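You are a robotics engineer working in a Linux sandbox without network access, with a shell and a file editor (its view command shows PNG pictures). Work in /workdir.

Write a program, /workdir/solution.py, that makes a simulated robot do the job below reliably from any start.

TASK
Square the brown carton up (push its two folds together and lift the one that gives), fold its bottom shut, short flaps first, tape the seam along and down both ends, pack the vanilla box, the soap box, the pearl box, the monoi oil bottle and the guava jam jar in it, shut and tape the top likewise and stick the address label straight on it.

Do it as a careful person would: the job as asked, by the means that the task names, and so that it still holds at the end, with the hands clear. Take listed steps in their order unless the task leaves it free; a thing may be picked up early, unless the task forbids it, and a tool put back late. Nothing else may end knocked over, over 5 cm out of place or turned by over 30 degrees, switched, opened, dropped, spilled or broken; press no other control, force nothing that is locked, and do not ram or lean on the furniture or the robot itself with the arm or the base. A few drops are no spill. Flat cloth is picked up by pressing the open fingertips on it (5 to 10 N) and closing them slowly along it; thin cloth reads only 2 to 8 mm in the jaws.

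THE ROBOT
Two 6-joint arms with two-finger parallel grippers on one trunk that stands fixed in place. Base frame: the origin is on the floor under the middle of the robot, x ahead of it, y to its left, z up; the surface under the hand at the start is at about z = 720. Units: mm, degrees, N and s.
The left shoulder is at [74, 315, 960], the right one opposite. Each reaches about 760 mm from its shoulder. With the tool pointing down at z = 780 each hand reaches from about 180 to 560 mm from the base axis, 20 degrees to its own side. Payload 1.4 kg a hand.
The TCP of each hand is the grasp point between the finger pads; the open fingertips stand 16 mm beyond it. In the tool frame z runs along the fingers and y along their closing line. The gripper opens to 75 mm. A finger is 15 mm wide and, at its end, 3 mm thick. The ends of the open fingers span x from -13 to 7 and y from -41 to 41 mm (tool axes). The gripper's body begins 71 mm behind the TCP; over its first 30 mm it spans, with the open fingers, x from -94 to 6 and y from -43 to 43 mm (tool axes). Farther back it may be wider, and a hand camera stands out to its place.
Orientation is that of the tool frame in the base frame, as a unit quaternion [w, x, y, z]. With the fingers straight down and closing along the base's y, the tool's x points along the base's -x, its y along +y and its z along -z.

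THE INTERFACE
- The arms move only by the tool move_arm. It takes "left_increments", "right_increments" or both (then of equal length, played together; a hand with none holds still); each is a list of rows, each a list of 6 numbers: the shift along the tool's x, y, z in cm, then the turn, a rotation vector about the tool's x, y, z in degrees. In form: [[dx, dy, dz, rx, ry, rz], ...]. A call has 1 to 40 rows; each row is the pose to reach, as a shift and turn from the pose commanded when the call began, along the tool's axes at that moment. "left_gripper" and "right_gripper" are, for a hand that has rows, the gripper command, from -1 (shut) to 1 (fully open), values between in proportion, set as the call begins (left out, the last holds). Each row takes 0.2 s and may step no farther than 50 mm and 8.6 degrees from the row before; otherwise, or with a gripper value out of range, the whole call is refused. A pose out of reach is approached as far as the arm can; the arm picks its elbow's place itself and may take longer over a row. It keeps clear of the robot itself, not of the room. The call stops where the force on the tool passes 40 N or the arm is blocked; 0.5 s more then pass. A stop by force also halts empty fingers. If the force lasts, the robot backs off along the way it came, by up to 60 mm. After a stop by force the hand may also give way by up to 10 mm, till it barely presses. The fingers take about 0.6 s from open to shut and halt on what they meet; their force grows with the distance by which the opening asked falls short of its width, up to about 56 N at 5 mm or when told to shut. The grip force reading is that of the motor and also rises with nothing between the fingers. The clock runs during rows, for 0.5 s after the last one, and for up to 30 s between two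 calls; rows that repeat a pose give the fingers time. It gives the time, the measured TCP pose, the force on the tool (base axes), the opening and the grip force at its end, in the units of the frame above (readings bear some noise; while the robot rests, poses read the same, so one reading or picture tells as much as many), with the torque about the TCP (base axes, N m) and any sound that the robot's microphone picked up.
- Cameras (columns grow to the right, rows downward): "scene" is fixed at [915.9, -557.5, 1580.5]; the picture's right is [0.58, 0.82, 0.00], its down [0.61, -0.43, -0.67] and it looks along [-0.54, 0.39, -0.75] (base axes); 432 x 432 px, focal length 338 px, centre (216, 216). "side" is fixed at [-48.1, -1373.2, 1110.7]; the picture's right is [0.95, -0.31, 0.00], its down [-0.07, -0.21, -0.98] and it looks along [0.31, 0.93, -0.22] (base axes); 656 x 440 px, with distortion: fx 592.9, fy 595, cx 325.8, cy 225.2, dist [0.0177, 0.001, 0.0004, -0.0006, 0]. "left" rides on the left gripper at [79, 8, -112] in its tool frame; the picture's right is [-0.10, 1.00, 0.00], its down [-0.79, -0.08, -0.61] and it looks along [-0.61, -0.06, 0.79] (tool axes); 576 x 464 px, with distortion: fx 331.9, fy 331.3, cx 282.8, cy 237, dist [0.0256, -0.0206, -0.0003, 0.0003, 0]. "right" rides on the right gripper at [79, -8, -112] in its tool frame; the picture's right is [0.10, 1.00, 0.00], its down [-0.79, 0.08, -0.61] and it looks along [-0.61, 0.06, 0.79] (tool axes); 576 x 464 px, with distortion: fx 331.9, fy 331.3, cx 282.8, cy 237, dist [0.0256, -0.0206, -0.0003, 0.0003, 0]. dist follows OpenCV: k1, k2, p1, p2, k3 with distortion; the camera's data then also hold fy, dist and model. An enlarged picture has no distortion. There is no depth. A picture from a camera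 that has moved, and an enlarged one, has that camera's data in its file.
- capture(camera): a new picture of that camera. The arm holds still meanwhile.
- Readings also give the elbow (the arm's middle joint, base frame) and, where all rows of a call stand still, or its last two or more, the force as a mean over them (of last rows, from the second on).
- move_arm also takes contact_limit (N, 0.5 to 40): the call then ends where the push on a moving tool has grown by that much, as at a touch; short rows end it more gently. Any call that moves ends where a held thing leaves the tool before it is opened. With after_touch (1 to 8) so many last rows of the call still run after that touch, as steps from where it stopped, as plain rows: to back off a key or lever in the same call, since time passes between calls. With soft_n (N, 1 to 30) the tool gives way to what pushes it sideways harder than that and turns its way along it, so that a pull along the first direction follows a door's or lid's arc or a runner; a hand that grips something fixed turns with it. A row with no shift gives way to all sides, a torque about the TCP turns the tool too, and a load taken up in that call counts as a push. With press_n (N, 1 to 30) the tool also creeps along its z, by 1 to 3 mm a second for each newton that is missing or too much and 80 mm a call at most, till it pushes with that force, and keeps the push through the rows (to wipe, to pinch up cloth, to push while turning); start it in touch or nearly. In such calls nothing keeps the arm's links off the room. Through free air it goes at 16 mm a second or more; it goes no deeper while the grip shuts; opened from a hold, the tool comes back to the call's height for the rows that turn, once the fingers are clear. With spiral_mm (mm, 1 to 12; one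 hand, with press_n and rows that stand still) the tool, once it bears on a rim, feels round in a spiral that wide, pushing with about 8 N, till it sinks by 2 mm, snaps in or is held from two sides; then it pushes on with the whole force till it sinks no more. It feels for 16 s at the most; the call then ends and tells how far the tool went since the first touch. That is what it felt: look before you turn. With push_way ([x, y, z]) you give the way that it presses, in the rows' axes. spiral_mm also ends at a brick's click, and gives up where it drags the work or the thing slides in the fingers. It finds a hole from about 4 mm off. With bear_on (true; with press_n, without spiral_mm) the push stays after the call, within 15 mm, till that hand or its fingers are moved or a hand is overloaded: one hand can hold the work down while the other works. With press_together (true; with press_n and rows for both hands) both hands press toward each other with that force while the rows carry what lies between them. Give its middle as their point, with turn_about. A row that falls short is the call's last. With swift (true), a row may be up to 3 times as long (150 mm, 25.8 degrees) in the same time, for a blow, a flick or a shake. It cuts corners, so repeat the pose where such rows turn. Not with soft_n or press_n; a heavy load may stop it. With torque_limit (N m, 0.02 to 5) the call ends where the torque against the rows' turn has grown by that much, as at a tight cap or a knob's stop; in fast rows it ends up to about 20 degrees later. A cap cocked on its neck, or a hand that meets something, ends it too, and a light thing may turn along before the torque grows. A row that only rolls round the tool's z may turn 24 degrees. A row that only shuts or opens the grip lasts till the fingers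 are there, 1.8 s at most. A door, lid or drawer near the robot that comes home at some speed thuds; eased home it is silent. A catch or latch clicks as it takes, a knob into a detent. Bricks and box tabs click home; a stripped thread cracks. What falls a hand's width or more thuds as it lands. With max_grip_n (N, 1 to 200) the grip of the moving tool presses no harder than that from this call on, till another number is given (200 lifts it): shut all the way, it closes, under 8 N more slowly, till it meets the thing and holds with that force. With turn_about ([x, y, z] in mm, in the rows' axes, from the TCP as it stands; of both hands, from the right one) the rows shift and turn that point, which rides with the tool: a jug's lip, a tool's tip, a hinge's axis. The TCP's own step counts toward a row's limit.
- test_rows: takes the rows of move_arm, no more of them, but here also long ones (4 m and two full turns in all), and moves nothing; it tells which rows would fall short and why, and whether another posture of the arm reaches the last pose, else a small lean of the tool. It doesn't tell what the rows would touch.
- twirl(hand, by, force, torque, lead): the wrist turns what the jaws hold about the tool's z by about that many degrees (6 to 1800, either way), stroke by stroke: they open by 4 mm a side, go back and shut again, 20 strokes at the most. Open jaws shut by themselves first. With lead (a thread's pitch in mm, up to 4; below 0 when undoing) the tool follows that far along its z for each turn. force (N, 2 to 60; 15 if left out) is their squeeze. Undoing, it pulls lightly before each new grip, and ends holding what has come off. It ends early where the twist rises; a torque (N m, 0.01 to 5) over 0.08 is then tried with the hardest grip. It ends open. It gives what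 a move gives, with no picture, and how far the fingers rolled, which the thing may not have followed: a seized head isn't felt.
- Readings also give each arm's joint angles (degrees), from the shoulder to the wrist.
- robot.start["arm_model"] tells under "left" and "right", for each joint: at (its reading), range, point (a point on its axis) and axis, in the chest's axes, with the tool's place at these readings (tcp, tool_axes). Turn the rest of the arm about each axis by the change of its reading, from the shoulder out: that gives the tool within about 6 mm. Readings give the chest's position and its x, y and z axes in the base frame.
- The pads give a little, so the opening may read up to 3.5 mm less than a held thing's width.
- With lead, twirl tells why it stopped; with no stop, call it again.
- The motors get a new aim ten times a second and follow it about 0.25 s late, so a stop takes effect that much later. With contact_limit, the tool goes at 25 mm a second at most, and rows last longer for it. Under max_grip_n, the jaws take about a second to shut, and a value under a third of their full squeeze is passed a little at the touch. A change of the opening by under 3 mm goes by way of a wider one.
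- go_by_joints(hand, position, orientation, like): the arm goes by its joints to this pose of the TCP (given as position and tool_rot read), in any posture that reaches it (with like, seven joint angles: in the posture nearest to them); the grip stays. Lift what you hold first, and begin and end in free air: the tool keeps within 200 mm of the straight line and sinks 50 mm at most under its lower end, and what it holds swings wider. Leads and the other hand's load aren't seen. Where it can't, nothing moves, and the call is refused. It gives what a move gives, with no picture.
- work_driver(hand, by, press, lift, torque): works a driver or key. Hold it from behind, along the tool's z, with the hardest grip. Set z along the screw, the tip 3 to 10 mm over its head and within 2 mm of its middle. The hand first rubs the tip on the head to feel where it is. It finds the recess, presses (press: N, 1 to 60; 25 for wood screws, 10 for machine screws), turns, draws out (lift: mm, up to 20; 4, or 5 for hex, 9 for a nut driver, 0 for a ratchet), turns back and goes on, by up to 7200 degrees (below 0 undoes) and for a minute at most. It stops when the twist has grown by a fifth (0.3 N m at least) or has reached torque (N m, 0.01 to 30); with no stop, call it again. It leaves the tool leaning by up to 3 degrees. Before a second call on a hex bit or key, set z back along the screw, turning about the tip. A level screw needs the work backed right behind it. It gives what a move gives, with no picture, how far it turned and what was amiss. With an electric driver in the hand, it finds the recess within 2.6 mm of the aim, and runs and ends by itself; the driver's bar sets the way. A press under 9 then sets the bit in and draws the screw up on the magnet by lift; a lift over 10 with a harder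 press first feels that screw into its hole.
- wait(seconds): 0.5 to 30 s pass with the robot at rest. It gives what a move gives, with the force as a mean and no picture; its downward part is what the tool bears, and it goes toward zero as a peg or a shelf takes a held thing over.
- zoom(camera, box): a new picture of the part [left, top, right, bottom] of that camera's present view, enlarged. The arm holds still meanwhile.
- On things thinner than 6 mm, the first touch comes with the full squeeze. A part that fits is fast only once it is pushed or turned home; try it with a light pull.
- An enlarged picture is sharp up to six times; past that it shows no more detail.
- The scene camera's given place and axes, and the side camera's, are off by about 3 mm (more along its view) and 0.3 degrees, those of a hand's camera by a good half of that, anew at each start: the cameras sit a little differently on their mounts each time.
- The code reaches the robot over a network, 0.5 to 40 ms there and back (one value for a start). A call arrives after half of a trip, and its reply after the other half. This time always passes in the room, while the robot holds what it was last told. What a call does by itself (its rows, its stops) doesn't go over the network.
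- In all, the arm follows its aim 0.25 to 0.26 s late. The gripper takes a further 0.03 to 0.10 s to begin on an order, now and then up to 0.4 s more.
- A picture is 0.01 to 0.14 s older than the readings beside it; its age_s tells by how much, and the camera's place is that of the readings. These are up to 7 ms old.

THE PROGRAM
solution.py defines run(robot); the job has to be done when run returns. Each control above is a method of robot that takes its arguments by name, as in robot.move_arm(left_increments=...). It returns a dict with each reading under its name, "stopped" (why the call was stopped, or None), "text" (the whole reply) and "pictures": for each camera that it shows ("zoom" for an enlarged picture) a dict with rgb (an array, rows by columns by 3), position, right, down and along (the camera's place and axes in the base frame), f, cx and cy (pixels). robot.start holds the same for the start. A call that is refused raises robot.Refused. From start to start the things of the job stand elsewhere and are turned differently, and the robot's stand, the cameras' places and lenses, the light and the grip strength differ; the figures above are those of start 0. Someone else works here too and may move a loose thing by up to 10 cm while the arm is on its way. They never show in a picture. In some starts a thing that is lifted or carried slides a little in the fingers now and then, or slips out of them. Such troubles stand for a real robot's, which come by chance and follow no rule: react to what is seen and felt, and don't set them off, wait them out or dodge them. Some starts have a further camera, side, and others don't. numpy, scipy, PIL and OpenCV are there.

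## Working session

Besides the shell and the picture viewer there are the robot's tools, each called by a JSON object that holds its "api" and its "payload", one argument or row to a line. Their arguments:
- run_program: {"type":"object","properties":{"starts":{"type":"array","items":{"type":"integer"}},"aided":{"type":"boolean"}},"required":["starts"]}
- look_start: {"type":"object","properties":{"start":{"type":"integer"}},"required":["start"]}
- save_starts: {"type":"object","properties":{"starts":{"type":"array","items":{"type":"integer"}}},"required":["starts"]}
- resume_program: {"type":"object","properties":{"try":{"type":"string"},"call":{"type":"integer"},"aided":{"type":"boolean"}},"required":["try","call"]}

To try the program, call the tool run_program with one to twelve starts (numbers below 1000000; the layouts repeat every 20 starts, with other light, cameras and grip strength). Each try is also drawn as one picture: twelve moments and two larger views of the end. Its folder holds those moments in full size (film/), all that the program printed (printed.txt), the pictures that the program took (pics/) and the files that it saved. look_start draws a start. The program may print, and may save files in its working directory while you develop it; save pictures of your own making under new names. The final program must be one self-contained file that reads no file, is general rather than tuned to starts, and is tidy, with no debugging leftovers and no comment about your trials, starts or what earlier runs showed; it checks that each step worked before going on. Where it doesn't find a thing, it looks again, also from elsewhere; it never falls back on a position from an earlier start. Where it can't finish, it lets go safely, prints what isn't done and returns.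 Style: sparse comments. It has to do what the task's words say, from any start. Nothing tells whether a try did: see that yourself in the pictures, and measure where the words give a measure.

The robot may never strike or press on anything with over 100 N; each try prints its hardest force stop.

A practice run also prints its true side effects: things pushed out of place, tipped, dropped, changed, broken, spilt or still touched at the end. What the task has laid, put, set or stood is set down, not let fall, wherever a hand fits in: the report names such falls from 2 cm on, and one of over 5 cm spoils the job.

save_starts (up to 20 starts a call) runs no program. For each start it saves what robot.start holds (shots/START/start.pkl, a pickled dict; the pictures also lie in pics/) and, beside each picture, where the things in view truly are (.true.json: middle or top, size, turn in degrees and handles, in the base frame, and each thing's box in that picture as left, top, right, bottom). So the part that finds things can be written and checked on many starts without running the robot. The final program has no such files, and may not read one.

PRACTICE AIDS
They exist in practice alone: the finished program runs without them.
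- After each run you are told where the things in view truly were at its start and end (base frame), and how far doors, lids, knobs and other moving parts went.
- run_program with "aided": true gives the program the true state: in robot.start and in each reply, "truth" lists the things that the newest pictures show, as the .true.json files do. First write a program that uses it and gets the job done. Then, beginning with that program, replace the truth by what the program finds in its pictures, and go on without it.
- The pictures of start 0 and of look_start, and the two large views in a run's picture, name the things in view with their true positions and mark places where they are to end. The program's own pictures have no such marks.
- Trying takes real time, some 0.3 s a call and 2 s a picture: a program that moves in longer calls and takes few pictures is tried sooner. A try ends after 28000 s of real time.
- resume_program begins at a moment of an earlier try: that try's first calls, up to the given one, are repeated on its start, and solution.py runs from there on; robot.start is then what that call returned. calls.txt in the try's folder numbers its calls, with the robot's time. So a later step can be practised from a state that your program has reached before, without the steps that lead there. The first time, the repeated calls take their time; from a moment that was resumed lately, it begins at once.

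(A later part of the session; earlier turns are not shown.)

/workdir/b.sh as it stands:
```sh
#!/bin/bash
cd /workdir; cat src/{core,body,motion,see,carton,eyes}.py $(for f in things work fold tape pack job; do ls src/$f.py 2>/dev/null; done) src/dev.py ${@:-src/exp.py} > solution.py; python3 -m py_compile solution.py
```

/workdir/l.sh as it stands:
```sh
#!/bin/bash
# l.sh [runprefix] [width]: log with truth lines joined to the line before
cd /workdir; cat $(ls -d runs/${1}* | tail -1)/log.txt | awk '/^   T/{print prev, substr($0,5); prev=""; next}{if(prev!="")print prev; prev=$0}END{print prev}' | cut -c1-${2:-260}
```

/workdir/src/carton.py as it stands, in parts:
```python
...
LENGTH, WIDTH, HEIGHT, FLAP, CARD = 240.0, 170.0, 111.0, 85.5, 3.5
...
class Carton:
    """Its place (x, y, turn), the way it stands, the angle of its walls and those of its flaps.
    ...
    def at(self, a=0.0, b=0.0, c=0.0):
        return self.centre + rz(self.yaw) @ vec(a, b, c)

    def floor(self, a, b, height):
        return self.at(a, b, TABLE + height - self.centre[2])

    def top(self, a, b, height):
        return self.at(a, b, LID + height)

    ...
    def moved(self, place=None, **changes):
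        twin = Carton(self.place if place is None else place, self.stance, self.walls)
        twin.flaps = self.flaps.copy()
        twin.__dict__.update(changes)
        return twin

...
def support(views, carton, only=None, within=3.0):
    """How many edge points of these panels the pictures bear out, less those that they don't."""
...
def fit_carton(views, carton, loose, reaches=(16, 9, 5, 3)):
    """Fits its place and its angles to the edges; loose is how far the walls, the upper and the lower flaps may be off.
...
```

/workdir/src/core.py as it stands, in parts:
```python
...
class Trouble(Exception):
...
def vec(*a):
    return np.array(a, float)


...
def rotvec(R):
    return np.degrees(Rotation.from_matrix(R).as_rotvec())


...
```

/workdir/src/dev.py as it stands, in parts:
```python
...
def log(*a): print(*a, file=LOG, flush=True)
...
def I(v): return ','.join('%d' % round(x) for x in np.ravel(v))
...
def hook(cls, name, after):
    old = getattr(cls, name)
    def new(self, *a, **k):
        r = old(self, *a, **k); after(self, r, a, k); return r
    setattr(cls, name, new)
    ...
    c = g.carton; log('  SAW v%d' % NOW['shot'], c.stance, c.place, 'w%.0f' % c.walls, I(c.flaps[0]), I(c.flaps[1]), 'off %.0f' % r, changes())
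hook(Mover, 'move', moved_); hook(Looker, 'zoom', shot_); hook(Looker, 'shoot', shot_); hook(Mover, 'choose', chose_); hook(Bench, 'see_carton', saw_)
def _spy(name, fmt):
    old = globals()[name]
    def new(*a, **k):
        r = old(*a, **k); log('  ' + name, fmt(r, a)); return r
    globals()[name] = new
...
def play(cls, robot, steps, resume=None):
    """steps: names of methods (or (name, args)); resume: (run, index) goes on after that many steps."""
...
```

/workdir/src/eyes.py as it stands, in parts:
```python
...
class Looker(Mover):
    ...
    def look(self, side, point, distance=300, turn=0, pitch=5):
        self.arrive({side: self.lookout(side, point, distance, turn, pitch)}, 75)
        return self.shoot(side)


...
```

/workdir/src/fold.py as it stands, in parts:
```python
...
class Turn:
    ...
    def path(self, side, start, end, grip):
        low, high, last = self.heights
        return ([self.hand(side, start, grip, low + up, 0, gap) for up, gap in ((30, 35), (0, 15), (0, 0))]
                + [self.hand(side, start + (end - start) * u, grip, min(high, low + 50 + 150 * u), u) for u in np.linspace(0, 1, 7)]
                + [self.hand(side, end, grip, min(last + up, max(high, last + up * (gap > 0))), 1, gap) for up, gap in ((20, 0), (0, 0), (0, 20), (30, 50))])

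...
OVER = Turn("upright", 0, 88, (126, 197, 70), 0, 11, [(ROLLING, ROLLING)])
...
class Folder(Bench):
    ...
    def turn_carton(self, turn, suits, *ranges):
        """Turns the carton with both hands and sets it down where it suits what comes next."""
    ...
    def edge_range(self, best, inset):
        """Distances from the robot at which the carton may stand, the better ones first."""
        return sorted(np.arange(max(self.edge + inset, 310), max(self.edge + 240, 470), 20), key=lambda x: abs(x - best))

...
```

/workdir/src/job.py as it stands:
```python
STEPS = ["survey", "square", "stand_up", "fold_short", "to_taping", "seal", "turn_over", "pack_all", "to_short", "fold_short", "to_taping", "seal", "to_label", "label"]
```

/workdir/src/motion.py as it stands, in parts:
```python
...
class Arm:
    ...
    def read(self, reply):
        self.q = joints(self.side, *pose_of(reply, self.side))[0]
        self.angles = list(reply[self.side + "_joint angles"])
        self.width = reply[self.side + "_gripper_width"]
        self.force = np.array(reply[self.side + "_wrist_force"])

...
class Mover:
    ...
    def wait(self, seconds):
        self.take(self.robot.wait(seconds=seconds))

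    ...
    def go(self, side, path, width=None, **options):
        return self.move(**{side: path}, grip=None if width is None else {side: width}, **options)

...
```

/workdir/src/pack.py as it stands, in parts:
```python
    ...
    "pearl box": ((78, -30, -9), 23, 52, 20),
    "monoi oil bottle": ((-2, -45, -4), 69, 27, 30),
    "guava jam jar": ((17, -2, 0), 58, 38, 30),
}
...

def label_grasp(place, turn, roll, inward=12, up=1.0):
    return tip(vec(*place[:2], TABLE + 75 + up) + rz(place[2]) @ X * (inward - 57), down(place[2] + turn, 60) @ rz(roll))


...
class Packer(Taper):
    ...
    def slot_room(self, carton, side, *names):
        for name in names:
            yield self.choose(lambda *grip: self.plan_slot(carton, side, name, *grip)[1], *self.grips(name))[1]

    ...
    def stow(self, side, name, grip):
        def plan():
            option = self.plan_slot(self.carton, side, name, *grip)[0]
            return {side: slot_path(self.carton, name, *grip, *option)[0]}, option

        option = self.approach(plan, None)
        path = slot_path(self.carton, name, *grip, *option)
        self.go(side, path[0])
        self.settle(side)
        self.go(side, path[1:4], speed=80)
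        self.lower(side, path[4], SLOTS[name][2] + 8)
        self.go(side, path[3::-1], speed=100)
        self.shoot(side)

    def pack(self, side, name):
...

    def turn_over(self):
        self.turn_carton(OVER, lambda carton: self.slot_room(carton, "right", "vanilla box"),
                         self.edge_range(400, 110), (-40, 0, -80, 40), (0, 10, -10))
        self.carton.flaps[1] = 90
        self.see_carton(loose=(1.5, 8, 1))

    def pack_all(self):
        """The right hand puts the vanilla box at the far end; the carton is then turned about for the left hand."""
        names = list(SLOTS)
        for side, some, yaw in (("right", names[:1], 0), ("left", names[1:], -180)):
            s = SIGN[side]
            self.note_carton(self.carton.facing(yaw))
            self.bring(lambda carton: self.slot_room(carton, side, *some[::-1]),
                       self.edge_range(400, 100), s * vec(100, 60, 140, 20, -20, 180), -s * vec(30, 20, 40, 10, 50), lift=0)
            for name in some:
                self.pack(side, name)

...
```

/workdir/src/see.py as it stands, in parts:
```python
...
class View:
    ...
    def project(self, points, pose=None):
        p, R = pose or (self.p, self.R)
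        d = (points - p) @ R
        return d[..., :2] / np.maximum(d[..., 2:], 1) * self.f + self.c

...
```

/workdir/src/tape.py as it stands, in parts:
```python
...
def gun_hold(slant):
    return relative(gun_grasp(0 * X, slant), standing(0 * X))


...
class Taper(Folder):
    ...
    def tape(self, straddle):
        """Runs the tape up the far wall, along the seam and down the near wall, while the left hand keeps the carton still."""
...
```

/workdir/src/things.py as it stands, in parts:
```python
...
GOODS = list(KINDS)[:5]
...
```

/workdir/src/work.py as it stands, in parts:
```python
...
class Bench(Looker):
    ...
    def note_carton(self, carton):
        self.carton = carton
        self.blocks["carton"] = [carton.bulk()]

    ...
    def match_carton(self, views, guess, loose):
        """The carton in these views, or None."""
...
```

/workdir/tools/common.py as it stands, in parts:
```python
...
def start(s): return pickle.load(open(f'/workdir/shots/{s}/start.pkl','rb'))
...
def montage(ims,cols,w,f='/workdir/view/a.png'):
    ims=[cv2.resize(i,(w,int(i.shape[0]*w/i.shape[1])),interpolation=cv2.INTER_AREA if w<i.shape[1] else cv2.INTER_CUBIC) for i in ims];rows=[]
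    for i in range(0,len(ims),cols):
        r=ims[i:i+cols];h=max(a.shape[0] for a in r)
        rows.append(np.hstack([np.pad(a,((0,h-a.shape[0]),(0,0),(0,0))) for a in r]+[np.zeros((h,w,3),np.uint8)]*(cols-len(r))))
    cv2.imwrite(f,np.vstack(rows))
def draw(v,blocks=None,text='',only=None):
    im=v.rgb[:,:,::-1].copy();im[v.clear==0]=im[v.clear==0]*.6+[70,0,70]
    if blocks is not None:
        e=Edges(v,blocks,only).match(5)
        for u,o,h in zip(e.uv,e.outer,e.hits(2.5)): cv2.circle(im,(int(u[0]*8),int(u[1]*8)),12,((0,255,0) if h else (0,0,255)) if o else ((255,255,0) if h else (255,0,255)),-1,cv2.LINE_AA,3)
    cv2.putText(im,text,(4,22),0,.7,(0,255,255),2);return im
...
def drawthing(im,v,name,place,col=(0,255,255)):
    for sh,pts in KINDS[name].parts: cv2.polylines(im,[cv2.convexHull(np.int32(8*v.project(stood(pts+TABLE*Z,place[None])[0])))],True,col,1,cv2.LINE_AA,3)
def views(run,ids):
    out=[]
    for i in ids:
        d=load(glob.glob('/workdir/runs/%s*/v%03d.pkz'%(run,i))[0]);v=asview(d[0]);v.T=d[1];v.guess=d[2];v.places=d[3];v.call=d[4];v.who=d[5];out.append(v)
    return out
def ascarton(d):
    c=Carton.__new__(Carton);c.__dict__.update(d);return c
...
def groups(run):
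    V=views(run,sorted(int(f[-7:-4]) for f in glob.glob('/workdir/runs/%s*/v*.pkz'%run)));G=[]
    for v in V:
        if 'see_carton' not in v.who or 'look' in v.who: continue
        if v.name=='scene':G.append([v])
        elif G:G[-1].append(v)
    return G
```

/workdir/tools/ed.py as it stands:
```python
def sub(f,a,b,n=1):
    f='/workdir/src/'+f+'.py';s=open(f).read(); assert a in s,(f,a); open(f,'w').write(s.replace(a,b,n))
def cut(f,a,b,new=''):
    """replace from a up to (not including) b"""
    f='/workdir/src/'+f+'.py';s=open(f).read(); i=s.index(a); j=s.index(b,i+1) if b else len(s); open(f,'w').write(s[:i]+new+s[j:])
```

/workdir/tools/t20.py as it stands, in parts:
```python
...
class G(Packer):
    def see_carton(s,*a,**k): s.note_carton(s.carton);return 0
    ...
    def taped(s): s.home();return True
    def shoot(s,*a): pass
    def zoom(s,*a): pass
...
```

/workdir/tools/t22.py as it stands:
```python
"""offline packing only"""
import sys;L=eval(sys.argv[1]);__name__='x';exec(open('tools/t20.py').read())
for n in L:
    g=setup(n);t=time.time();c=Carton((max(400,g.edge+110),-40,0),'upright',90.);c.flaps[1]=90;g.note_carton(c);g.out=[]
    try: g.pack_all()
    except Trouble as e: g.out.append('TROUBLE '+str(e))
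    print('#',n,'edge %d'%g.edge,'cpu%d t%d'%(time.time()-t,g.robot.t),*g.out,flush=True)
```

View /workdir/view/a.png

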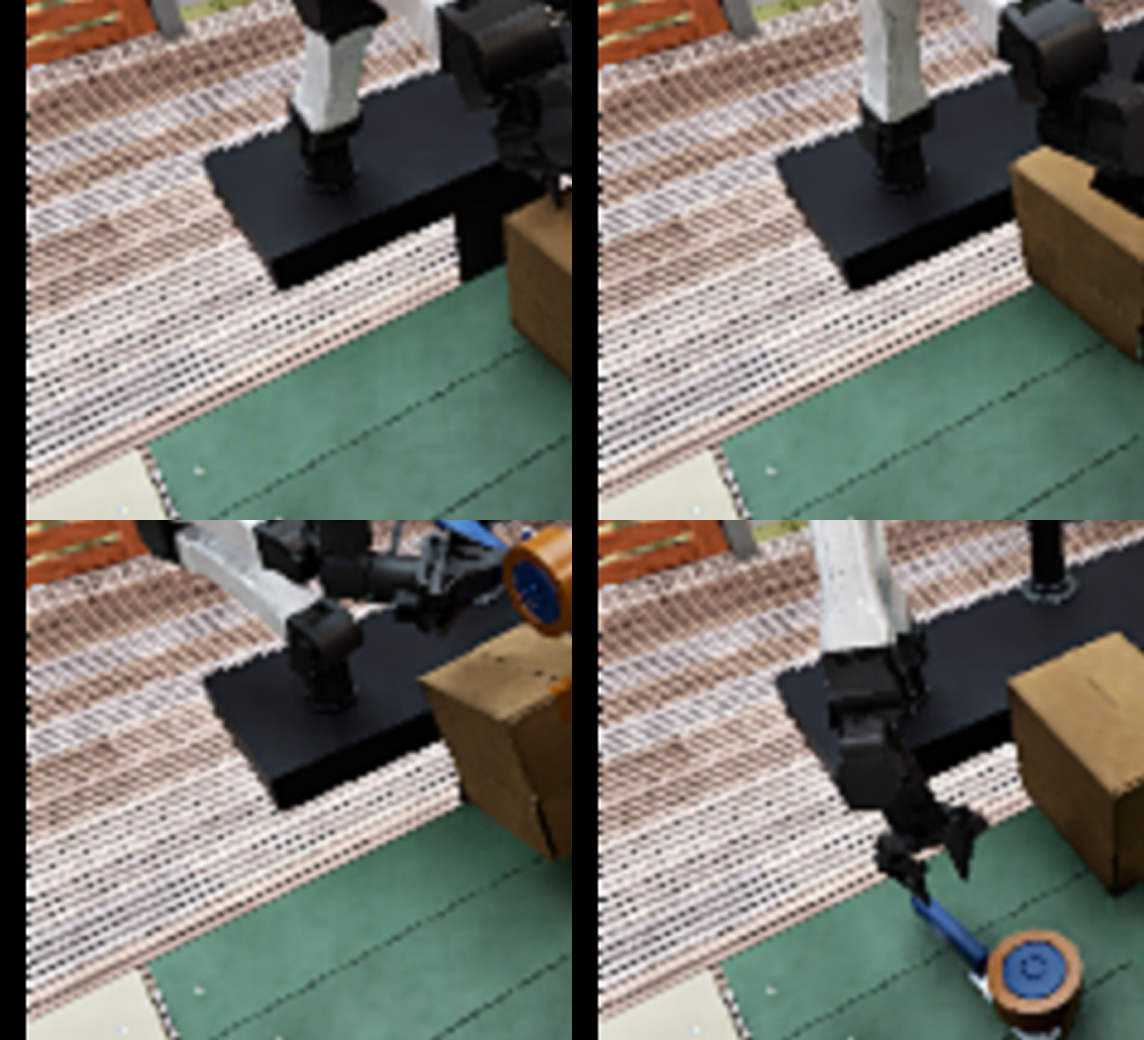

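```bash
cd /workdir && python3 - <<'E'
import cv2,glob,numpy as np
fs=sorted(glob.glob('runs/055_start0/film/*.png'))[1:4]+sorted(glob.glob('runs/054_start0/film/*.png'))[2:8:2]
print(fs,cv2.imread(fs[0]).shape)
ims=[cv2.resize(cv2.imread(f)[60:380,160:480],None,fx=1.25,fy=1.25,interpolation=cv2.INTER_CUBIC) for f in fs]
cv2.imwrite('view/a.png',np.vstack([np.hstack(ims[:3]),np.hstack(ims[3:])]))
E
```

```text
['runs/055_start0/film/01_333s.png', 'runs/055_start0/film/02_353s.png', 'runs/055_start0/film/03_372s.png', 'runs/054_start0/film/02_333s.png', 'runs/054_start0/film/04_372s.png', 'runs/054_start0/film/06_391s.png'] (400, 640, 3)
```

View /workdir/view/a.png

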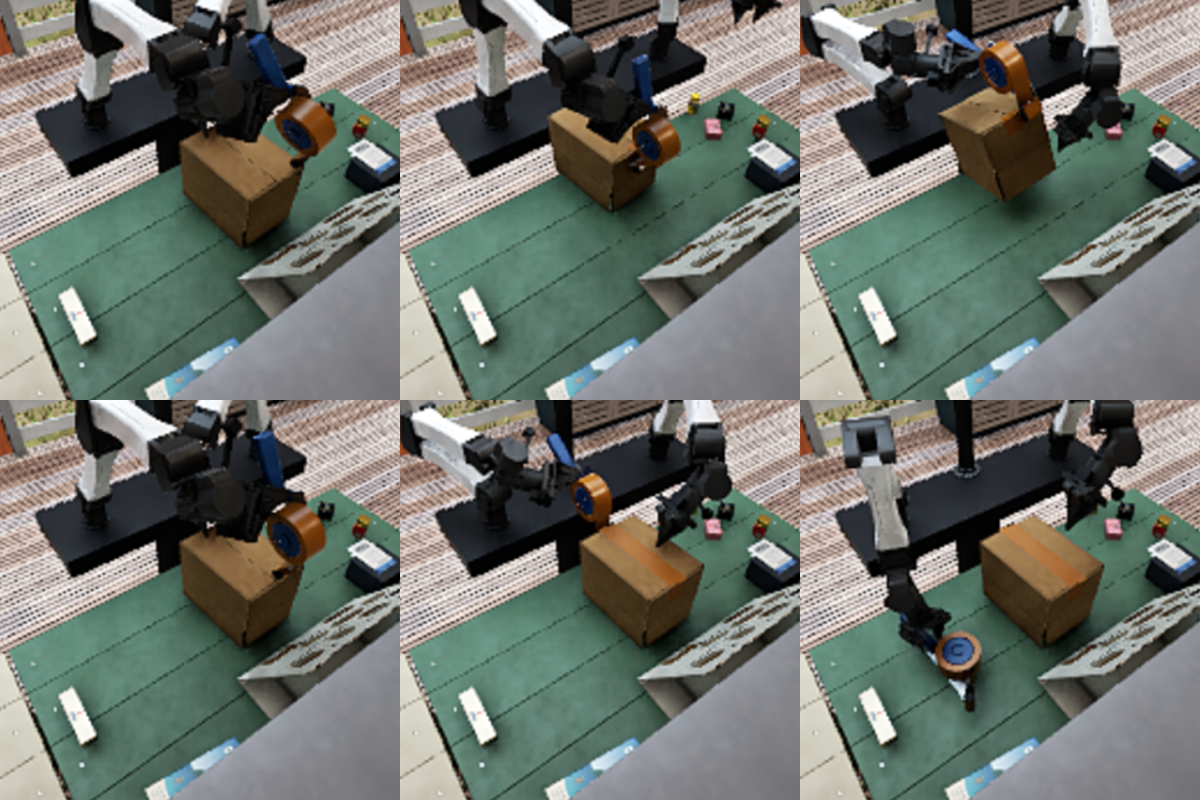

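```bash
cd /workdir && cat > src/exp.py <<'E'
_spy('tape_share',lambda r,a:(a[2],r))
hook(Taper,'see_gun',lambda g,r,a,k:log('  see_gun %.2f'%r, I(g.right.hold[0]), I(rotvec(g.right.hold[1]@gun_hold(34)[1].T))))
def tape_(g):
    g.wait(1.3);g.tape(g.straddle);log(g.taped())
def run(robot):
    g=play(Packer,robot,STEPS[:6]+[tape_]+STEPS[6:],resume=("050_start0",6))
E
./b.sh
```

```text
(no output)
```

{"api": "resume_program", "payload": {
  "try": "050_start0",
  "call": 169,
  "aided": true
}}

```text
start 0: the program ran to its end; ended at 695 s after 265 calls; force stops 0; side effects: none; picture: runs/056_start0/film.png
truly, at the start (base frame, mm): brown carton middle [405.0, 35.0, 722.0], turned -90.0 degrees; vanilla box middle [488.0, -574.0, 733.0], turned 179.0 degrees; brown carton inside top [355.0, 35.0, 808.0], turned -90.0 degrees; soap box middle [349.0, 301.0, 734.0], turned -39.0 degrees; pearl box middle [313.0, 402.0, 737.0], turned 36.0 degrees; monoi oil bottle middle [242.0, 315.0, 759.0], turned 64.0 degrees; guava jam jar middle [444.0, 419.0, 753.0], turned -56.0 degrees; address label middle [565.0, 295.0, 795.0], turned -90.0 degrees; brown carton back bottom flap middle [306.0, -135.0, 732.0], turned to 0.0 degrees (shut 90.0, open 0.0); brown carton front bottom flap middle [306.0, 35.0, 722.0], turned to 0.0 degrees (shut 90.0, open 0.0); brown carton right bottom flap middle [310.0, -170.0, 725.0], turned to -0.0 degrees (shut 90.0, open 0.0); brown carton left bottom flap middle [310.0, 70.0, 729.0], turned to 0.0 degrees (shut 90.0, open 0.0); brown carton back wall middle [405.0, -135.0, 732.0], turned to 178.0 degrees (shut 90.0, open 0.0); brown carton right wall middle [405.0, -170.0, 725.0], turned to 2.0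 degrees (shut 90.0, open 0.0); brown carton left wall middle [405.0, 70.0, 729.0], turned to 2.0 degrees (shut 90.0, open 0.0); brown carton back top flap middle [504.0, -135.0, 732.0], turned to 0.0 degrees (shut 90.0, open 0.0)
truly, at the end (base frame, mm): brown carton middle [363.0, 24.0, 777.0], turned 149.0 degrees; vanilla box middle [388.0, 160.0, 740.0], turned -31.0 degrees; soap box middle [495.0, 91.0, 741.0], turned -29.0 degrees; pearl box middle [453.0, 35.0, 745.0], turned 59.0 degrees; monoi oil bottle middle [229.0, 320.0, 759.0], turned 64.0 degrees; guava jam jar middle [444.0, 419.0, 753.0], turned -56.0 degrees; address label middle [565.0, 295.0, 795.0], turned -90.0 degrees; brown carton right top flap middle [302.0, 164.0, 872.0], turned to 0.0 degrees (shut 90.0, open 0.0); brown carton right wall middle [302.0, 164.0, 777.0], turned to 87.7 degrees (shut 90.0, open 0.0); brown carton back top flap middle [448.0, 176.0, 876.0], turned to 0.3 degrees (shut 90.0, open 0.0); brown carton right bottom flap middle [339.0, 143.0, 726.0], turned to 89.9 degrees (shut 90.0, open 0.0); brown carton back wall middle [448.0, 176.0, 777.0], turned to 92.3 degrees (shut 90.0, open 0.0); brown carton back bottom flap middle [426.0, 139.0, 722.0], turned to 90.0 degrees (shut 90.0, open 0.0); brown carton front top flap middle [363.0, 24.0, 876.0], turned to -0.1 degrees (shut 90.0, open 0.0); brown carton front bottom flap middle [386.0, 61.0, 722.0], turned to 90.2 degrees (shut 90.0, open 0.0); blue tape gun middle [424.0, -368.0, 749.0], turned 10.0 degrees
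truly, parts that move: brown carton back bottom flap turns from 90 (shut) to 0 (open) degrees: 0 at the start, 0 to 90.3 on the way, 90 at the end; brown carton front bottom flap turns from 90 (shut) to 0 (open) degrees: 0 at the start, 0 to 90.3 on the way, 90.2 at the end; brown carton right bottom flap turns from 90 (shut) to 0 (open) degrees: -0 at the start, -0 to 91 on the way, 89.9 at the end; brown carton left bottom flap turns from 90 (shut) to 0 (open) degrees: 0 at the start, 0 to 91.2 on the way, 89.9 at the end; brown carton back wall turns from 90 (shut) to 0 (open) degrees: 178 at the start, 92.2 to 178 on the way, 92.3 at the end; brown carton right wall turns from 90 (shut) to 0 (open) degrees: 2 at the start, 2 to 87.8 on the way, 87.7 at the end; brown carton left wall turns from 90 (shut) to 0 (open) degrees: 2 at the start, 2 to 87.7 on the way, 87.7 at the end; brown carton back top flap turns from 90 (shut) to 0 (open) degrees: 0 at the start, 0 to 0.5 on the way, 0.3 at the end
 pack_all
    self.pack(side, name)
    ~~~~~~~~~^^^^^^^^^^^^
  File "solution.py", line 2135, in pack
    raise Trouble("the %s is not packed" % name)
sol.Trouble: the monoi oil bottle is not packed
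```

```bash
cd /workdir; ./l.sh 056 170 | grep -v 'fit_carton\|settle' | sed -n '/== ck07/,$p' | grep -v '/travel' | head -130
```

```text
== ck07 call 216 t402 cpu 5 22:45:02
== 7 turn_over
  choose urn_over/turn_carton/approach/plan ['393', '-40', '0'] 14
  SAW v58 legs [429.3 -90.4   4.9] w93 83,103,83,94 0,4,-3,0 off 0 
m222 t414 turn_over/turn_carton/follow l e0,1,1 F-2,2,0 w0 r e0,-1,0 F2,-1,1 w0 
m223 t415 turn_over/turn_carton/follow l e1,3,1 F-2,2,0 w0 r e1,-3,-1 F0,-2,1 w0 
m224 t416 turn_over/turn_carton/follow l e0,0,3 F-2,13,2 w0 r e-1,0,-1 F1,-11,1 w0 
m225 t418 turn_over/turn_carton/follow l e-9,1,-15 F0,9,-4 w0 r e0,4,3 F1,-9,-1 w0 brow=421,1,892,-172,83
m226 t423 turn_over/turn_carton/follow l e-2,-1,-2 F-2,11,-1 w0 r e-1,2,-3 F-2,-10,-1 w0 brow=418,24,906,2,90
m227 t429 turn_over/turn_carton/follow l e-2,2,-1 F-3,12,1 w0 r e0,-5,-5 F1,-11,0 w0 brow=384,47,796,1,92
m228 t430 turn_over/turn_carton/follow l e-2,4,0 F-2,13,1 w0 r e2,-3,3 F-2,-14,2 w0 brow=387,48,777,2,90
m229 t432 turn_over/turn_carton/follow l e-1,0,-2 F1,-2,-1 w0 r e0,0,-2 F0,0,-2 w0 
  SAW v59 upright [391.  -35.8   1.9] w88 -2,-1,4,1 90,90,90,90 off 5 
== ck08 call 230 t432 cpu 2 22:45:51
== 8 pack_all
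  choose pack_all/bring ['403', '-100', '30'] 14
  choose pack_all/pack/plan_pack ['30', '0'] 14
  choose pack_all/pack/take_good/plan_pick ['-2'] 63
  find vanilla box [ 488.4 -579.5   -1.5] 0.66 v[60]
m233 t440 pack_all/pack/take_good/pick r e0,1,2 F-3,1,1 w59 
m236 t443 pack_all/pack/take_good/pick r e-3,2,-2 F0,-1,0 w59 
m240 t449 pack_all/pack/take_good/pick r e-1,3,-6 F0,0,-2 w35 vani=489,-573,770,179,0
m241 t450 pack_all/pack/take_good/pick r e0,2,-6 F0,0,-2 w35 vani=490,-574,829,179,0
  choose /pack/stow/approach/plan/plan_slot ['0', '0'] 10
  SAW v62 upright [391.4 -36.4   1.7] w88 -1,-1,3,1 90,90,90,90 off 1 
m245 t455 pack_all/pack/stow r e0,2,1 F0,-1,-2 w35 
m248 t459 pack_all/pack/stow r e-1,-2,2 F-1,0,1 w35 vani=439,-78,767,-177,12
m250 t462 pack_all/pack/stow/lower r e-2,0,0 F0,0,4 w35 vani=438,-77,743,-178,11
m252 t467 pack_all/pack/stow r e2,-1,-7 F-2,-2,-2 w44 vani=439,-79,740,-178,0
  choose pack_all/bring ['403', '100', '-30'] 10
  choose pack_all/bring/step_toward ['0', '0', '0'] 69
  choose bring/drag/approach/plan/plan_drag ['right', '0', '180', '30', '0'] 72
  SAW v65 upright [ 385.   -35.  -177.6] w88 5,2,-2,-1 90,90,90,90 off 6 
m258 t477 pack_all/bring/drag r e0,-1,-5 F2,3,1 w50 
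m260 t479 pack_all/bring/drag r e-1,0,6 F-1,1,2 w50 
m262 t486 pack_all/bring/drag r e2,2,4 F0,0,0 w3 brow=321,58,777,75,90 ftf=-1 vani=458,71,740,-104,0
m263 t487 pack_all/bring/drag r e2,1,5 F1,0,1 w3 
m265 t490 pack_all/bring/drag r e0,0,1 F-2,-2,-2 w49 
  SAW v67 upright [ 403.    35.6 -106. ] w88 1,-1,0,1 90,90,90,90 off 7 
  choose pack_all/bring/step_toward ['1', '0', '0'] 36
  choose bring/drag/approach/plan/plan_drag ['left', '0', '0', '30', '0'] 83
  SAW v69 upright [ 403.4   34.6 -105.7] w87 1,0,0,1 90,90,90,90 off 1 
m272 t499 pack_all/bring/drag l e-3,-1,1 F0,0,1 w50 
m275 t502 pack_all/bring/drag l e1,-2,1 F0,0,1 w50 
m277 t509 pack_all/bring/drag l e1,-1,-1 F-2,4,-2 w2 brow=358,26,777,149,90 lbf=90 vani=382,161,740,-30,0
m278 t510 pack_all/bring/drag l e1,-1,0 F-2,2,1 w2 
m280 t513 pack_all/bring/drag l e2,-1,-2 F0,0,-2 w50 
  SAW v71 upright [401.9 101.  -31.2] w88 1,0,0,1 90,90,90,90 off 2 
  choose pack_all/pack/plan_pack ['46', '-6'] 5
  choose pack_all/pack/take_good/plan_pick ['-40'] 5
  find soap box [346.7 305.7 -40.2] 0.56 v[72]
m285 t518 pack_all/pack/take_good/pick l e-4,-1,-1 F0,1,2 w70 
m288 t521 pack_all/pack/take_good/pick l e-2,-1,1 F-1,1,3 w70 
m292 t527 pack_all/pack/take_good/pick l e-1,-2,0 F0,0,-2 w45 soap=351,298,775,-40,1
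m293 t528 pack_all/pack/take_good/pick l e-1,-3,0 F0,0,-3 w45 soap=350,298,835,-40,1
  choose /pack/stow/approach/plan/plan_slot ['0', '0'] 5
  SAW v74 upright [401.4 101.  -31.2] w88 0,0,0,2 90,90,90,90 off 0 
m297 t532 pack_all/pack/stow l e0,0,0 F0,1,-1 w45 
m298 t535 pack_all/pack/stow l e-3,0,0 F-2,0,1 w45 soap=488,89,765,-31,13
m301 t538 pack_all/pack/stow/lower l e3,1,2 F-3,2,1 w45 soap=495,90,746,-30,13
m303 t543 pack_all/pack/stow l e4,1,-1 F-1,1,-1 w53 soap=495,91,741,-29,0
  choose pack_all/pack/plan_pack ['40', '-14'] 17
  choose pack_all/pack/take_good/plan_pick ['306'] 21
  find pearl box [312.7 404.3 306.4] 0.51 v[76]
m307 t548 pack_all/pack/take_good/pick l e-2,-1,-2 F0,0,1 w74 
m310 t551 pack_all/pack/take_good/pick l e-3,-2,1 F0,-1,2 w74 
m314 t557 pack_all/pack/take_good/pick l e0,1,0 F1,0,-2 w51 pear=315,404,778,36,1
m315 t558 pack_all/pack/take_good/pick l e-2,0,0 F1,0,-2 w51 pear=312,402,839,36,1
  choose /pack/stow/approach/plan/plan_slot ['0', '0'] 17
  SAW v78 upright [404.  101.3 -31.9] w89 0,-2,0,4 90,90,90,90 off 3 
m319 t563 pack_all/pack/stow l e-2,-3,3 F-2,0,0 w51 
m322 t568 pack_all/pack/stow l e-1,4,0 F0,0,1 w51 pear=456,42,769,59,8
m325 t571 pack_all/pack/stow/lower l e-2,0,0 F-4,1,5 w50 pear=454,36,748,59,8
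m327 t575 pack_all/pack/stow l e-1,-2,-9 F2,-1,0 w60 pear=453,35,745,59,0
  choose pack_all/pack/plan_pack ['-2', '0'] 12
  choose pack_all/pack/take_good/plan_pick ['55'] 29
  find monoi oil bottle [241.  316.7  55.5] 0.67 v[80]
m331 t583 pack_all/pack/take_good/pick l e-2,0,0 F0,1,1 w51 
m334 t585 pack_all/pack/take_good/pick l e1,0,0 F0,1,0 w51 
m338 t591 pack_all/pack/take_good/pick l e2,2,1 F0,-2,0 w50 
  choose pack_all/pack/plan_pack ['-2', '0'] 12
  choose pack_all/pack/take_good/plan_pick ['55'] 29
  find monoi oil bottle [238.9 316.4  55.3] 0.68 v[81]
m341 t594 pack_all/pack/take_good/pick l e-3,1,0 F0,0,2 w50 
m344 t596 pack_all/pack/take_good/pick l e-4,-2,1 F0,0,1 w50 
m349 t603 pack_all/pack/take_good/pick l e0,-2,-1 F-1,-1,-1 w50 
  choose pack_all/pack/plan_pack ['-2', '0'] 12
  choose pack_all/pack/take_good/plan_pick ['55'] 27
  find monoi oil bottle [238.  317.2  55.2] 0.68 v[82]
m352 t605 pack_all/pack/take_good/pick l e-3,0,0 F0,0,1 w50 
m355 t608 pack_all/pack/take_good/pick l e-2,-1,-1 F-1,-1,2 w50 
m360 t614 pack_all/pack/take_good/pick l e-2,0,0 F0,-1,-2 w50 mono=237,316,759,64,0
  choose pack_all/pack/plan_pack ['-2', '0'] 12
  choose pack_all/pack/take_good/plan_pick ['56'] 27
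  find monoi oil bottle [234.2 317.4  55.5] 0.66 v[83]
m363 t617 pack_all/pack/take_good/pick l e-4,-1,0 F-1,0,2 w50 
m366 t619 pack_all/pack/take_good/pick l e-1,-2,-1 F0,1,2 w50 
m371 t626 pack_all/pack/take_good/pick l e1,-1,2 F2,0,0 w50 
  choose pack_all/pack/plan_pack ['-2', '0'] 12
  choose pack_all/pack/take_good/plan_pick ['56'] 23
  find monoi oil bottle [233.4 317.4  55.7] 0.66 v[84]
m374 t629 pack_all/pack/take_good/pick l e-3,-2,1 F0,0,1 w50 
m377 t631 pack_all/pack/take_good/pick l e-2,-2,-1 F-1,0,3 w50 
m382 t638 pack_all/pack/take_good/pick l e1,-2,1 F0,0,0 w50 mono=234,317,759,64,0
  choose pack_all/pack/plan_pack ['-2', '0'] 12
  choose pack_all/pack/take_good/plan_pick ['56'] 23
  find monoi oil bottle [231.5 319.1  55.7] 0.64 v[85]
m385 t640 pack_all/pack/take_good/pick l e-2,-2,-1 F0,0,1 w50 
m388 t643 pack_all/pack/take_good/pick l e-1,-1,0 F0,1,1 w50 
m393 t649 pack_all/pack/take_good/pick l e1,-1,2 F-1,-1,0 w50 
  choose pack_all/pack/plan_pack ['-2', '0'] 12
  choose pack_all/pack/take_good/plan_pick ['56'] 22
  find monoi oil bottle [229.4 319.5  56.3] 0.63 v[86]
m396 t652 pack_all/pack/take_good/pick l e-3,-2,-1 F0,0,0 w50 
m399 t655 pack_all/pack/take_good/pick l e-1,-1,0 F0,0,0 w50 
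m404 t661 pack_all/pack/take_good/pick l e1,-3,1 F1,-1,-2 w50 mono=231,319,759,64,0
  choose pack_all/pack/plan_pack ['-2', '0'] 12
  choose pack_all/pack/take_good/plan_pick ['57'] 20
  find monoi oil bottle [228.2 320.5  56.6] 0.62 v[87]
m407 t664 pack_all/pack/take_good/pick l e-2,-2,0 F1,-1,0 w50 
m410 t666 pack_all/pack/take_good/pick l e0,-1,0 F0,1,2 w50 
m413 t672 pack_all/pack/take_good/pick l e1,1,1 F1,-2,-2 w51 
  choose pack_all/pack/plan_pack ['-2', '0'] 12
  choose pack_all/pack/take_good/plan_pick ['57'] 20
  find monoi oil bottle [227.6 320.1  56.9] 0.62 v[88]
m416 t674 pack_all/pack/take_good/pick l e-2,-1,2 F0,1,1 w51 
m419 t677 pack_all/pack/take_good/pick l e1,-1,0 F0,0,2 w51 
m423 t682 pack_all/pack/take_good/pick l e0,2,0 F1,-1,-2 w51 
  choose pack_all/pack/plan_pack ['-2', '0'] 12
  choose pack_all/pack/take_good/plan_pick ['57'] 19
```

```bash
cd /workdir && cat > /tmp/a.py <<'E'
exec(open('tools/common.py').read())
V=views('056',[63,75,79,80,74,78])
ims=[]
for v in V:
    im=draw(v,text=v.who[-20:]);ims.append(im)
T=V[3].T
for n in GOODS: print({k:T[n][k] for k in T[n] if k not in('box',)})
drawthing(ims[3],V[3],'monoi oil bottle',vec(241,316.7,55))
c=V[3].project(vec(241,316.7,760)).astype(int);ims[4]=V[3].rgb[c[1]-90:c[1]+70,c[0]-100:c[0]+100,::-1].copy()
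montage(ims,3,500)
E
python3 /tmp/a.py
```

```text
{'name': 'vanilla box', 'centre': [388.0, 160.0, 740.0], 'size': [130.0, 36.0, 26.0], 'yaw': -31.0, 'tilt': 0, 'foot_top_z': [727.0, 753.0], 'n': 330}
{'name': 'soap box', 'centre': [495.0, 91.0, 741.0], 'size': [72.0, 46.0, 28.0], 'yaw': -29.0, 'tilt': 0, 'foot_top_z': [727.0, 755.0], 'n': 330}
{'name': 'pearl box', 'centre': [453.0, 35.0, 745.0], 'size': [52.0, 52.0, 35.0], 'yaw': 59.0, 'tilt': 0, 'foot_top_z': [727.0, 762.0], 'n': 330}
{'name': 'monoi oil bottle', 'centre': [242.0, 315.0, 759.0], 'size': [36.0, 36.0, 78.0], 'yaw': 64.0, 'tilt': 0, 'foot_top_z': [720.0, 798.0], 'n': 330}
{'name': 'guava jam jar', 'centre': [444.0, 419.0, 753.0], 'size': [46.0, 46.0, 66.0], 'yaw': -56.0, 'tilt': 0, 'foot_top_z': [720.0, 786.0], 'n': 330}
```

View /workdir/view/a.png

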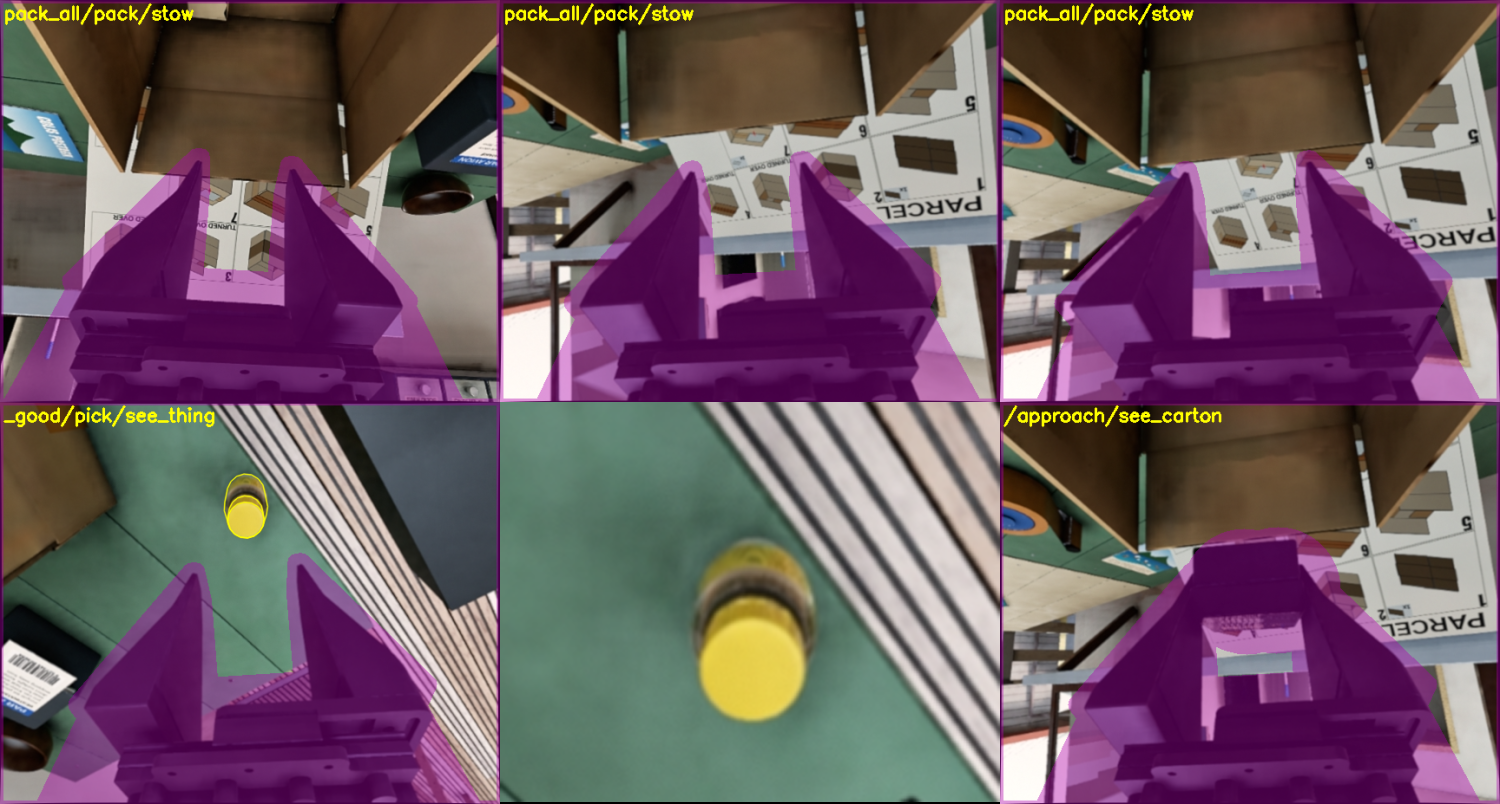

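```bash
cd /workdir && python3 - <<'E'
exec(open('tools/ed.py').read())
sub('pack','''((-2, -45, -4), 69, 27, 30)''','''((-2, -45, -8), 60, 36, 30)''')
sub('pack','''((17, -2, 0), 58, 38, 30)''','''((17, -2, 0), 52, 46, 30)''')
sub('pack','''        self.go(side, path[3::-1], speed=100)
        self.shoot(side)
''','''        self.go(side, path[3::-1], speed=100)
''')
sub('pack','''                self.pack(side, name)

''','''                self.pack(side, name)
        self.look("left", self.carton.floor(0, 0, 20), 380, 0, -20)

''')
sub('dev','''hook(Mover, 'move', moved_);''','''hook(Mover, 'grip', lambda g, r, a, k: a[1] == 0 and log('  grip %s %.1f' % (a[0], r)))
hook(Mover, 'move', moved_);''')
E
cat > /tmp/a.py <<'E'
exec(open('tools/common.py').read())
for run,i in(('055',62),('056',59),('056',58)):
    G=[g for g in groups(run) if g[0].id==i or any(getattr(v,'id',0)==i for v in g)] if 0 else None
    V=views(run,[i-1,i]) if run=='055' else views(run,[i]);V=[v for v in V if v.name=='scene'];b=Bench.__new__(Bench)
    up=ascarton(V[0].guess);up=Carton((393,-40,0),'upright',90.);up.flaps[1]=90
    legs=Carton((429,-90,5),'legs',90.);legs.flaps[0]=90
    for c in(up,legs):
        m=b.match_carton(V,c,(1.5,8,1));print(run,i,c.stance,m and (m.place,m.flaps[0],support(V,m),fit_carton(V,m,(1,1,1),(3,))[1:]))
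E
OMP_NUM_THREADS=1 python3 /tmp/a.py; OMP_NUM_THREADS=1 python3 tools/t22.py '[0,3]' v
```

```text
055 62 upright (array([ 300.5, -133.8,  -19.8]), array([-3.5, -1.1,  2.1,  4.6]), np.float64(25.6285616112473), (np.float64(0.8899082568807339), np.float64(0.7359392016873193)))
055 62 legs (array([ 303.7, -137.5,  -20. ]), array([89.8, 87.8, 93.1, 91.5]), np.float64(51.44924684529973), (np.float64(0.9482758620689655), np.float64(0.4934702872127902)))
056 59 upright (array([391. , -35.8,   1.9]), array([-1.6, -1.3,  4.4,  1.3]), np.float64(33.5112279933345), (np.float64(0.8709677419354839), np.float64(0.5090852059369718)))
056 59 legs (array([390.5, -38.4,   3.6]), array([88.6, 89.2, 94.6, 89. ]), np.float64(41.873103026537905), (np.float64(0.8442622950819673), np.float64(0.45869766532526396)))
# 0 edge 223 cpu5 t176 bring(403,-100,30):13 pack(30,0):13 pick(359):63 slot(0,0):13 bring(403,100,-30):11 step_toward(0,0,0):62 drag(r,0,180,30,0):62 drag402,30,-105:62 step_toward(1,0,0):34 drag(l,0,0,30,0):79 drag403,100,-30:79 pack(40,-14):6 pick(-39):6 slot(0,0):5 pack(40,-6):15 pick(306):35 slot(0,0):15 pack(4,0):11 pick(54):17 slot(0,12):11 pack(10,0):19 pick(17):39 slot(0,0):19 lookout(0,25,0):38
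# 3 edge 370 cpu7 t230 bring(490,-100,30):12 pack(46,0):-53 restage(47,-25,0):10 restage(415,-330,0):13 pick(-4):10 restage vani415,-330,-5 pack(30,0):13 pick(-4):42 slot(0,0):13 bring(490,60,-30):11 step_toward(0,0,0):10 drag(r,0,180,45,0):65 drag485,10,-105:65 step_toward(1,0,0):18 drag(l,0,0,30,0):55 drag490,60,-30:55 pack(40,-6):13 pick(3):29 pack(34,-6):-4 restage(10,0,0):21 restage(415,280,0):15 pick(-10):21 restage pear415,280,-3 pack(40,-6):15 pick(-3):16 slot(0,0):15 pack(10,0):0 restage(47,0,0):16 restage(415,280,0):11 pick(-86):16 restage mono415,280,-3 pack(4,0):11 pick(-3):27 slot(0,24):11 pack(10,0):19 pick(15):99 slot(0,24):19 lookout(0,25,0):9Traceback (most recent call last):
  File "/tmp/a.py", line 5, in <module>
    up=ascarton(V[0].guess);up=Carton((393,-40,0),'upright',90.);up.flaps[1]=90
                ~^^^
IndexError: list index out of range
```

```bash
cd /workdir && cat > /tmp/a.py <<'E'
exec(open('tools/common.py').read())
ims=[]
for run,i,pl in(('055',61,(302,-135,-20)),('056',59,(391,-36,2)),('056',64,(385,-35,2)),('056',66,(403,35,-106)),('056',70,(402,101,-31)),('056',53,(429,-90,5))):
    v=views(run,[i])[0];c=Carton(pl,'legs',90.)
    pts=np.array([c.top(a,b,0) for a in np.linspace(-105,105,15) for b in np.linspace(-70,70,11) if abs(b)>30])
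    g=v.at(cv2.GaussianBlur(np.float32(v.rgb),(0,0),2),pts).sum(1)[v.at(v.clear,pts)>0]
    t='%s %.2f n%d'%(v.name,np.percentile(g,15)/np.percentile(g,85),len(g));ims.append(draw(v,text=t))
montage(ims,3,400)
E
OMP_NUM_THREADS=1 python3 /tmp/a.py
```

```text
(no output)
```

View /workdir/view/a.png

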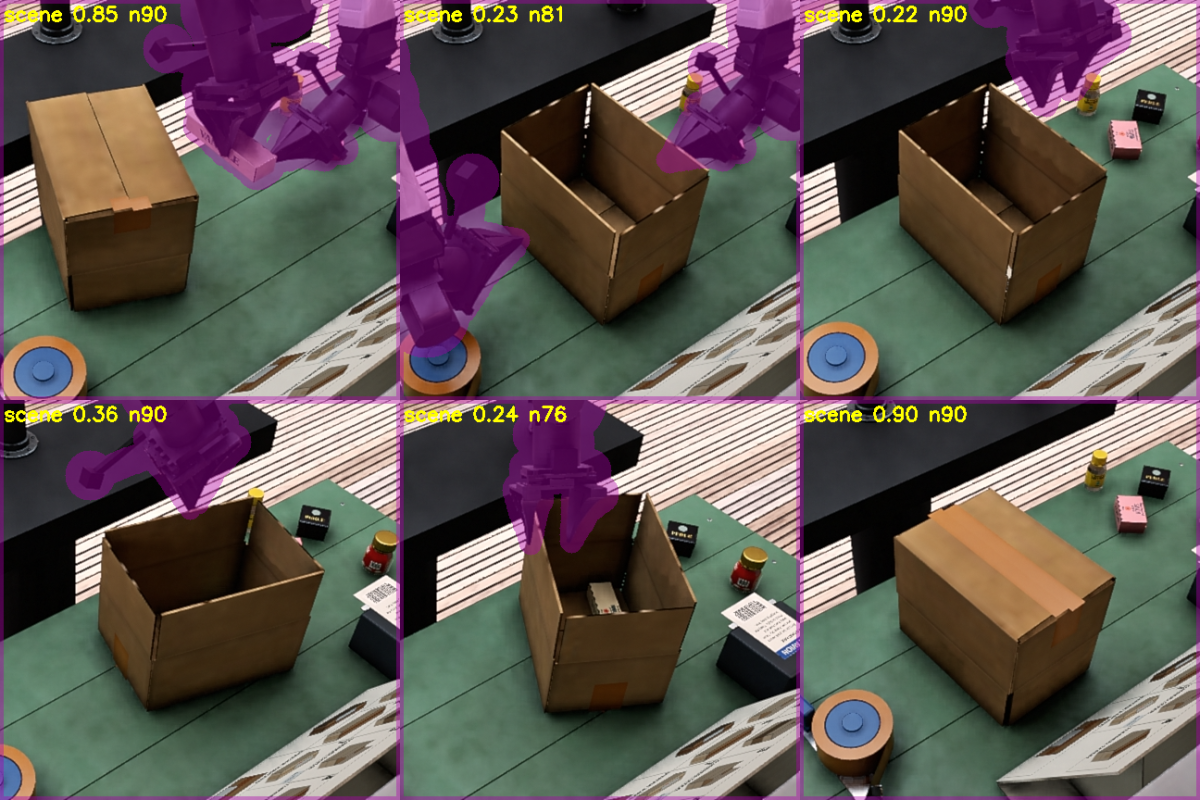

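```bash
cd /workdir && python3 - <<'E'
exec(open('tools/ed.py').read())
cut('pack','    def turn_over','    def pack_all','''    def turn_over(self):
        for _ in range(3):
            self.turn_carton(OVER, lambda carton: self.slot_room(carton, "right", "vanilla box"),
                             self.edge_range(400, 110), (-40, 0, -80, 40), (0, 10, -10))
            self.carton.flaps[1] = 90
            self.see_carton(loose=(1.5, 8, 1))
            if gapes(self.zoom(self.carton.centre, 290), self.carton):
                return
            self.note_carton(self.carton.moved(stance="legs", flaps=self.carton.flaps[::-1]))
        raise Trouble("the carton does not turn over")

''')
sub('pack','''def label_grasp''','''def gapes(view, carton):
    """Whether the carton is open at the top, where a shut one is evenly bright."""
    points = np.array([carton.top(a, b, FLAP) for a in range(-105, 106, 15) for b in (-70, -55, -40, 40, 55, 70)])
    light = view.at(cv2.GaussianBlur(np.float32(view.rgb), (0, 0), 2), points).sum(1)[view.at(view.clear, points) > 0]
    return len(light) < 20 or np.percentile(light, 15) < 0.62 * np.percentile(light, 85)


def label_grasp''')
E
cat > src/exp.py <<'E'
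_spy('tape_share',lambda r,a:(a[2],r))
hook(Taper,'see_gun',lambda g,r,a,k:log('  see_gun %.2f'%r, I(g.right.hold[0]), I(rotvec(g.right.hold[1]@gun_hold(34)[1].T))))
def tape_(g):
    g.wait(1.3);g.tape(g.straddle);log(g.taped())
def run(robot):
    log(time.strftime('%H:%M:%S'))
    if robot.start['clock']>100: g=play(Packer,robot,STEPS[:6]+[tape_]+STEPS[6:],resume=("050_start0",6))
    else: g=play(Packer,robot,STEPS)
E
./b.sh
```

```text
(no output)
```

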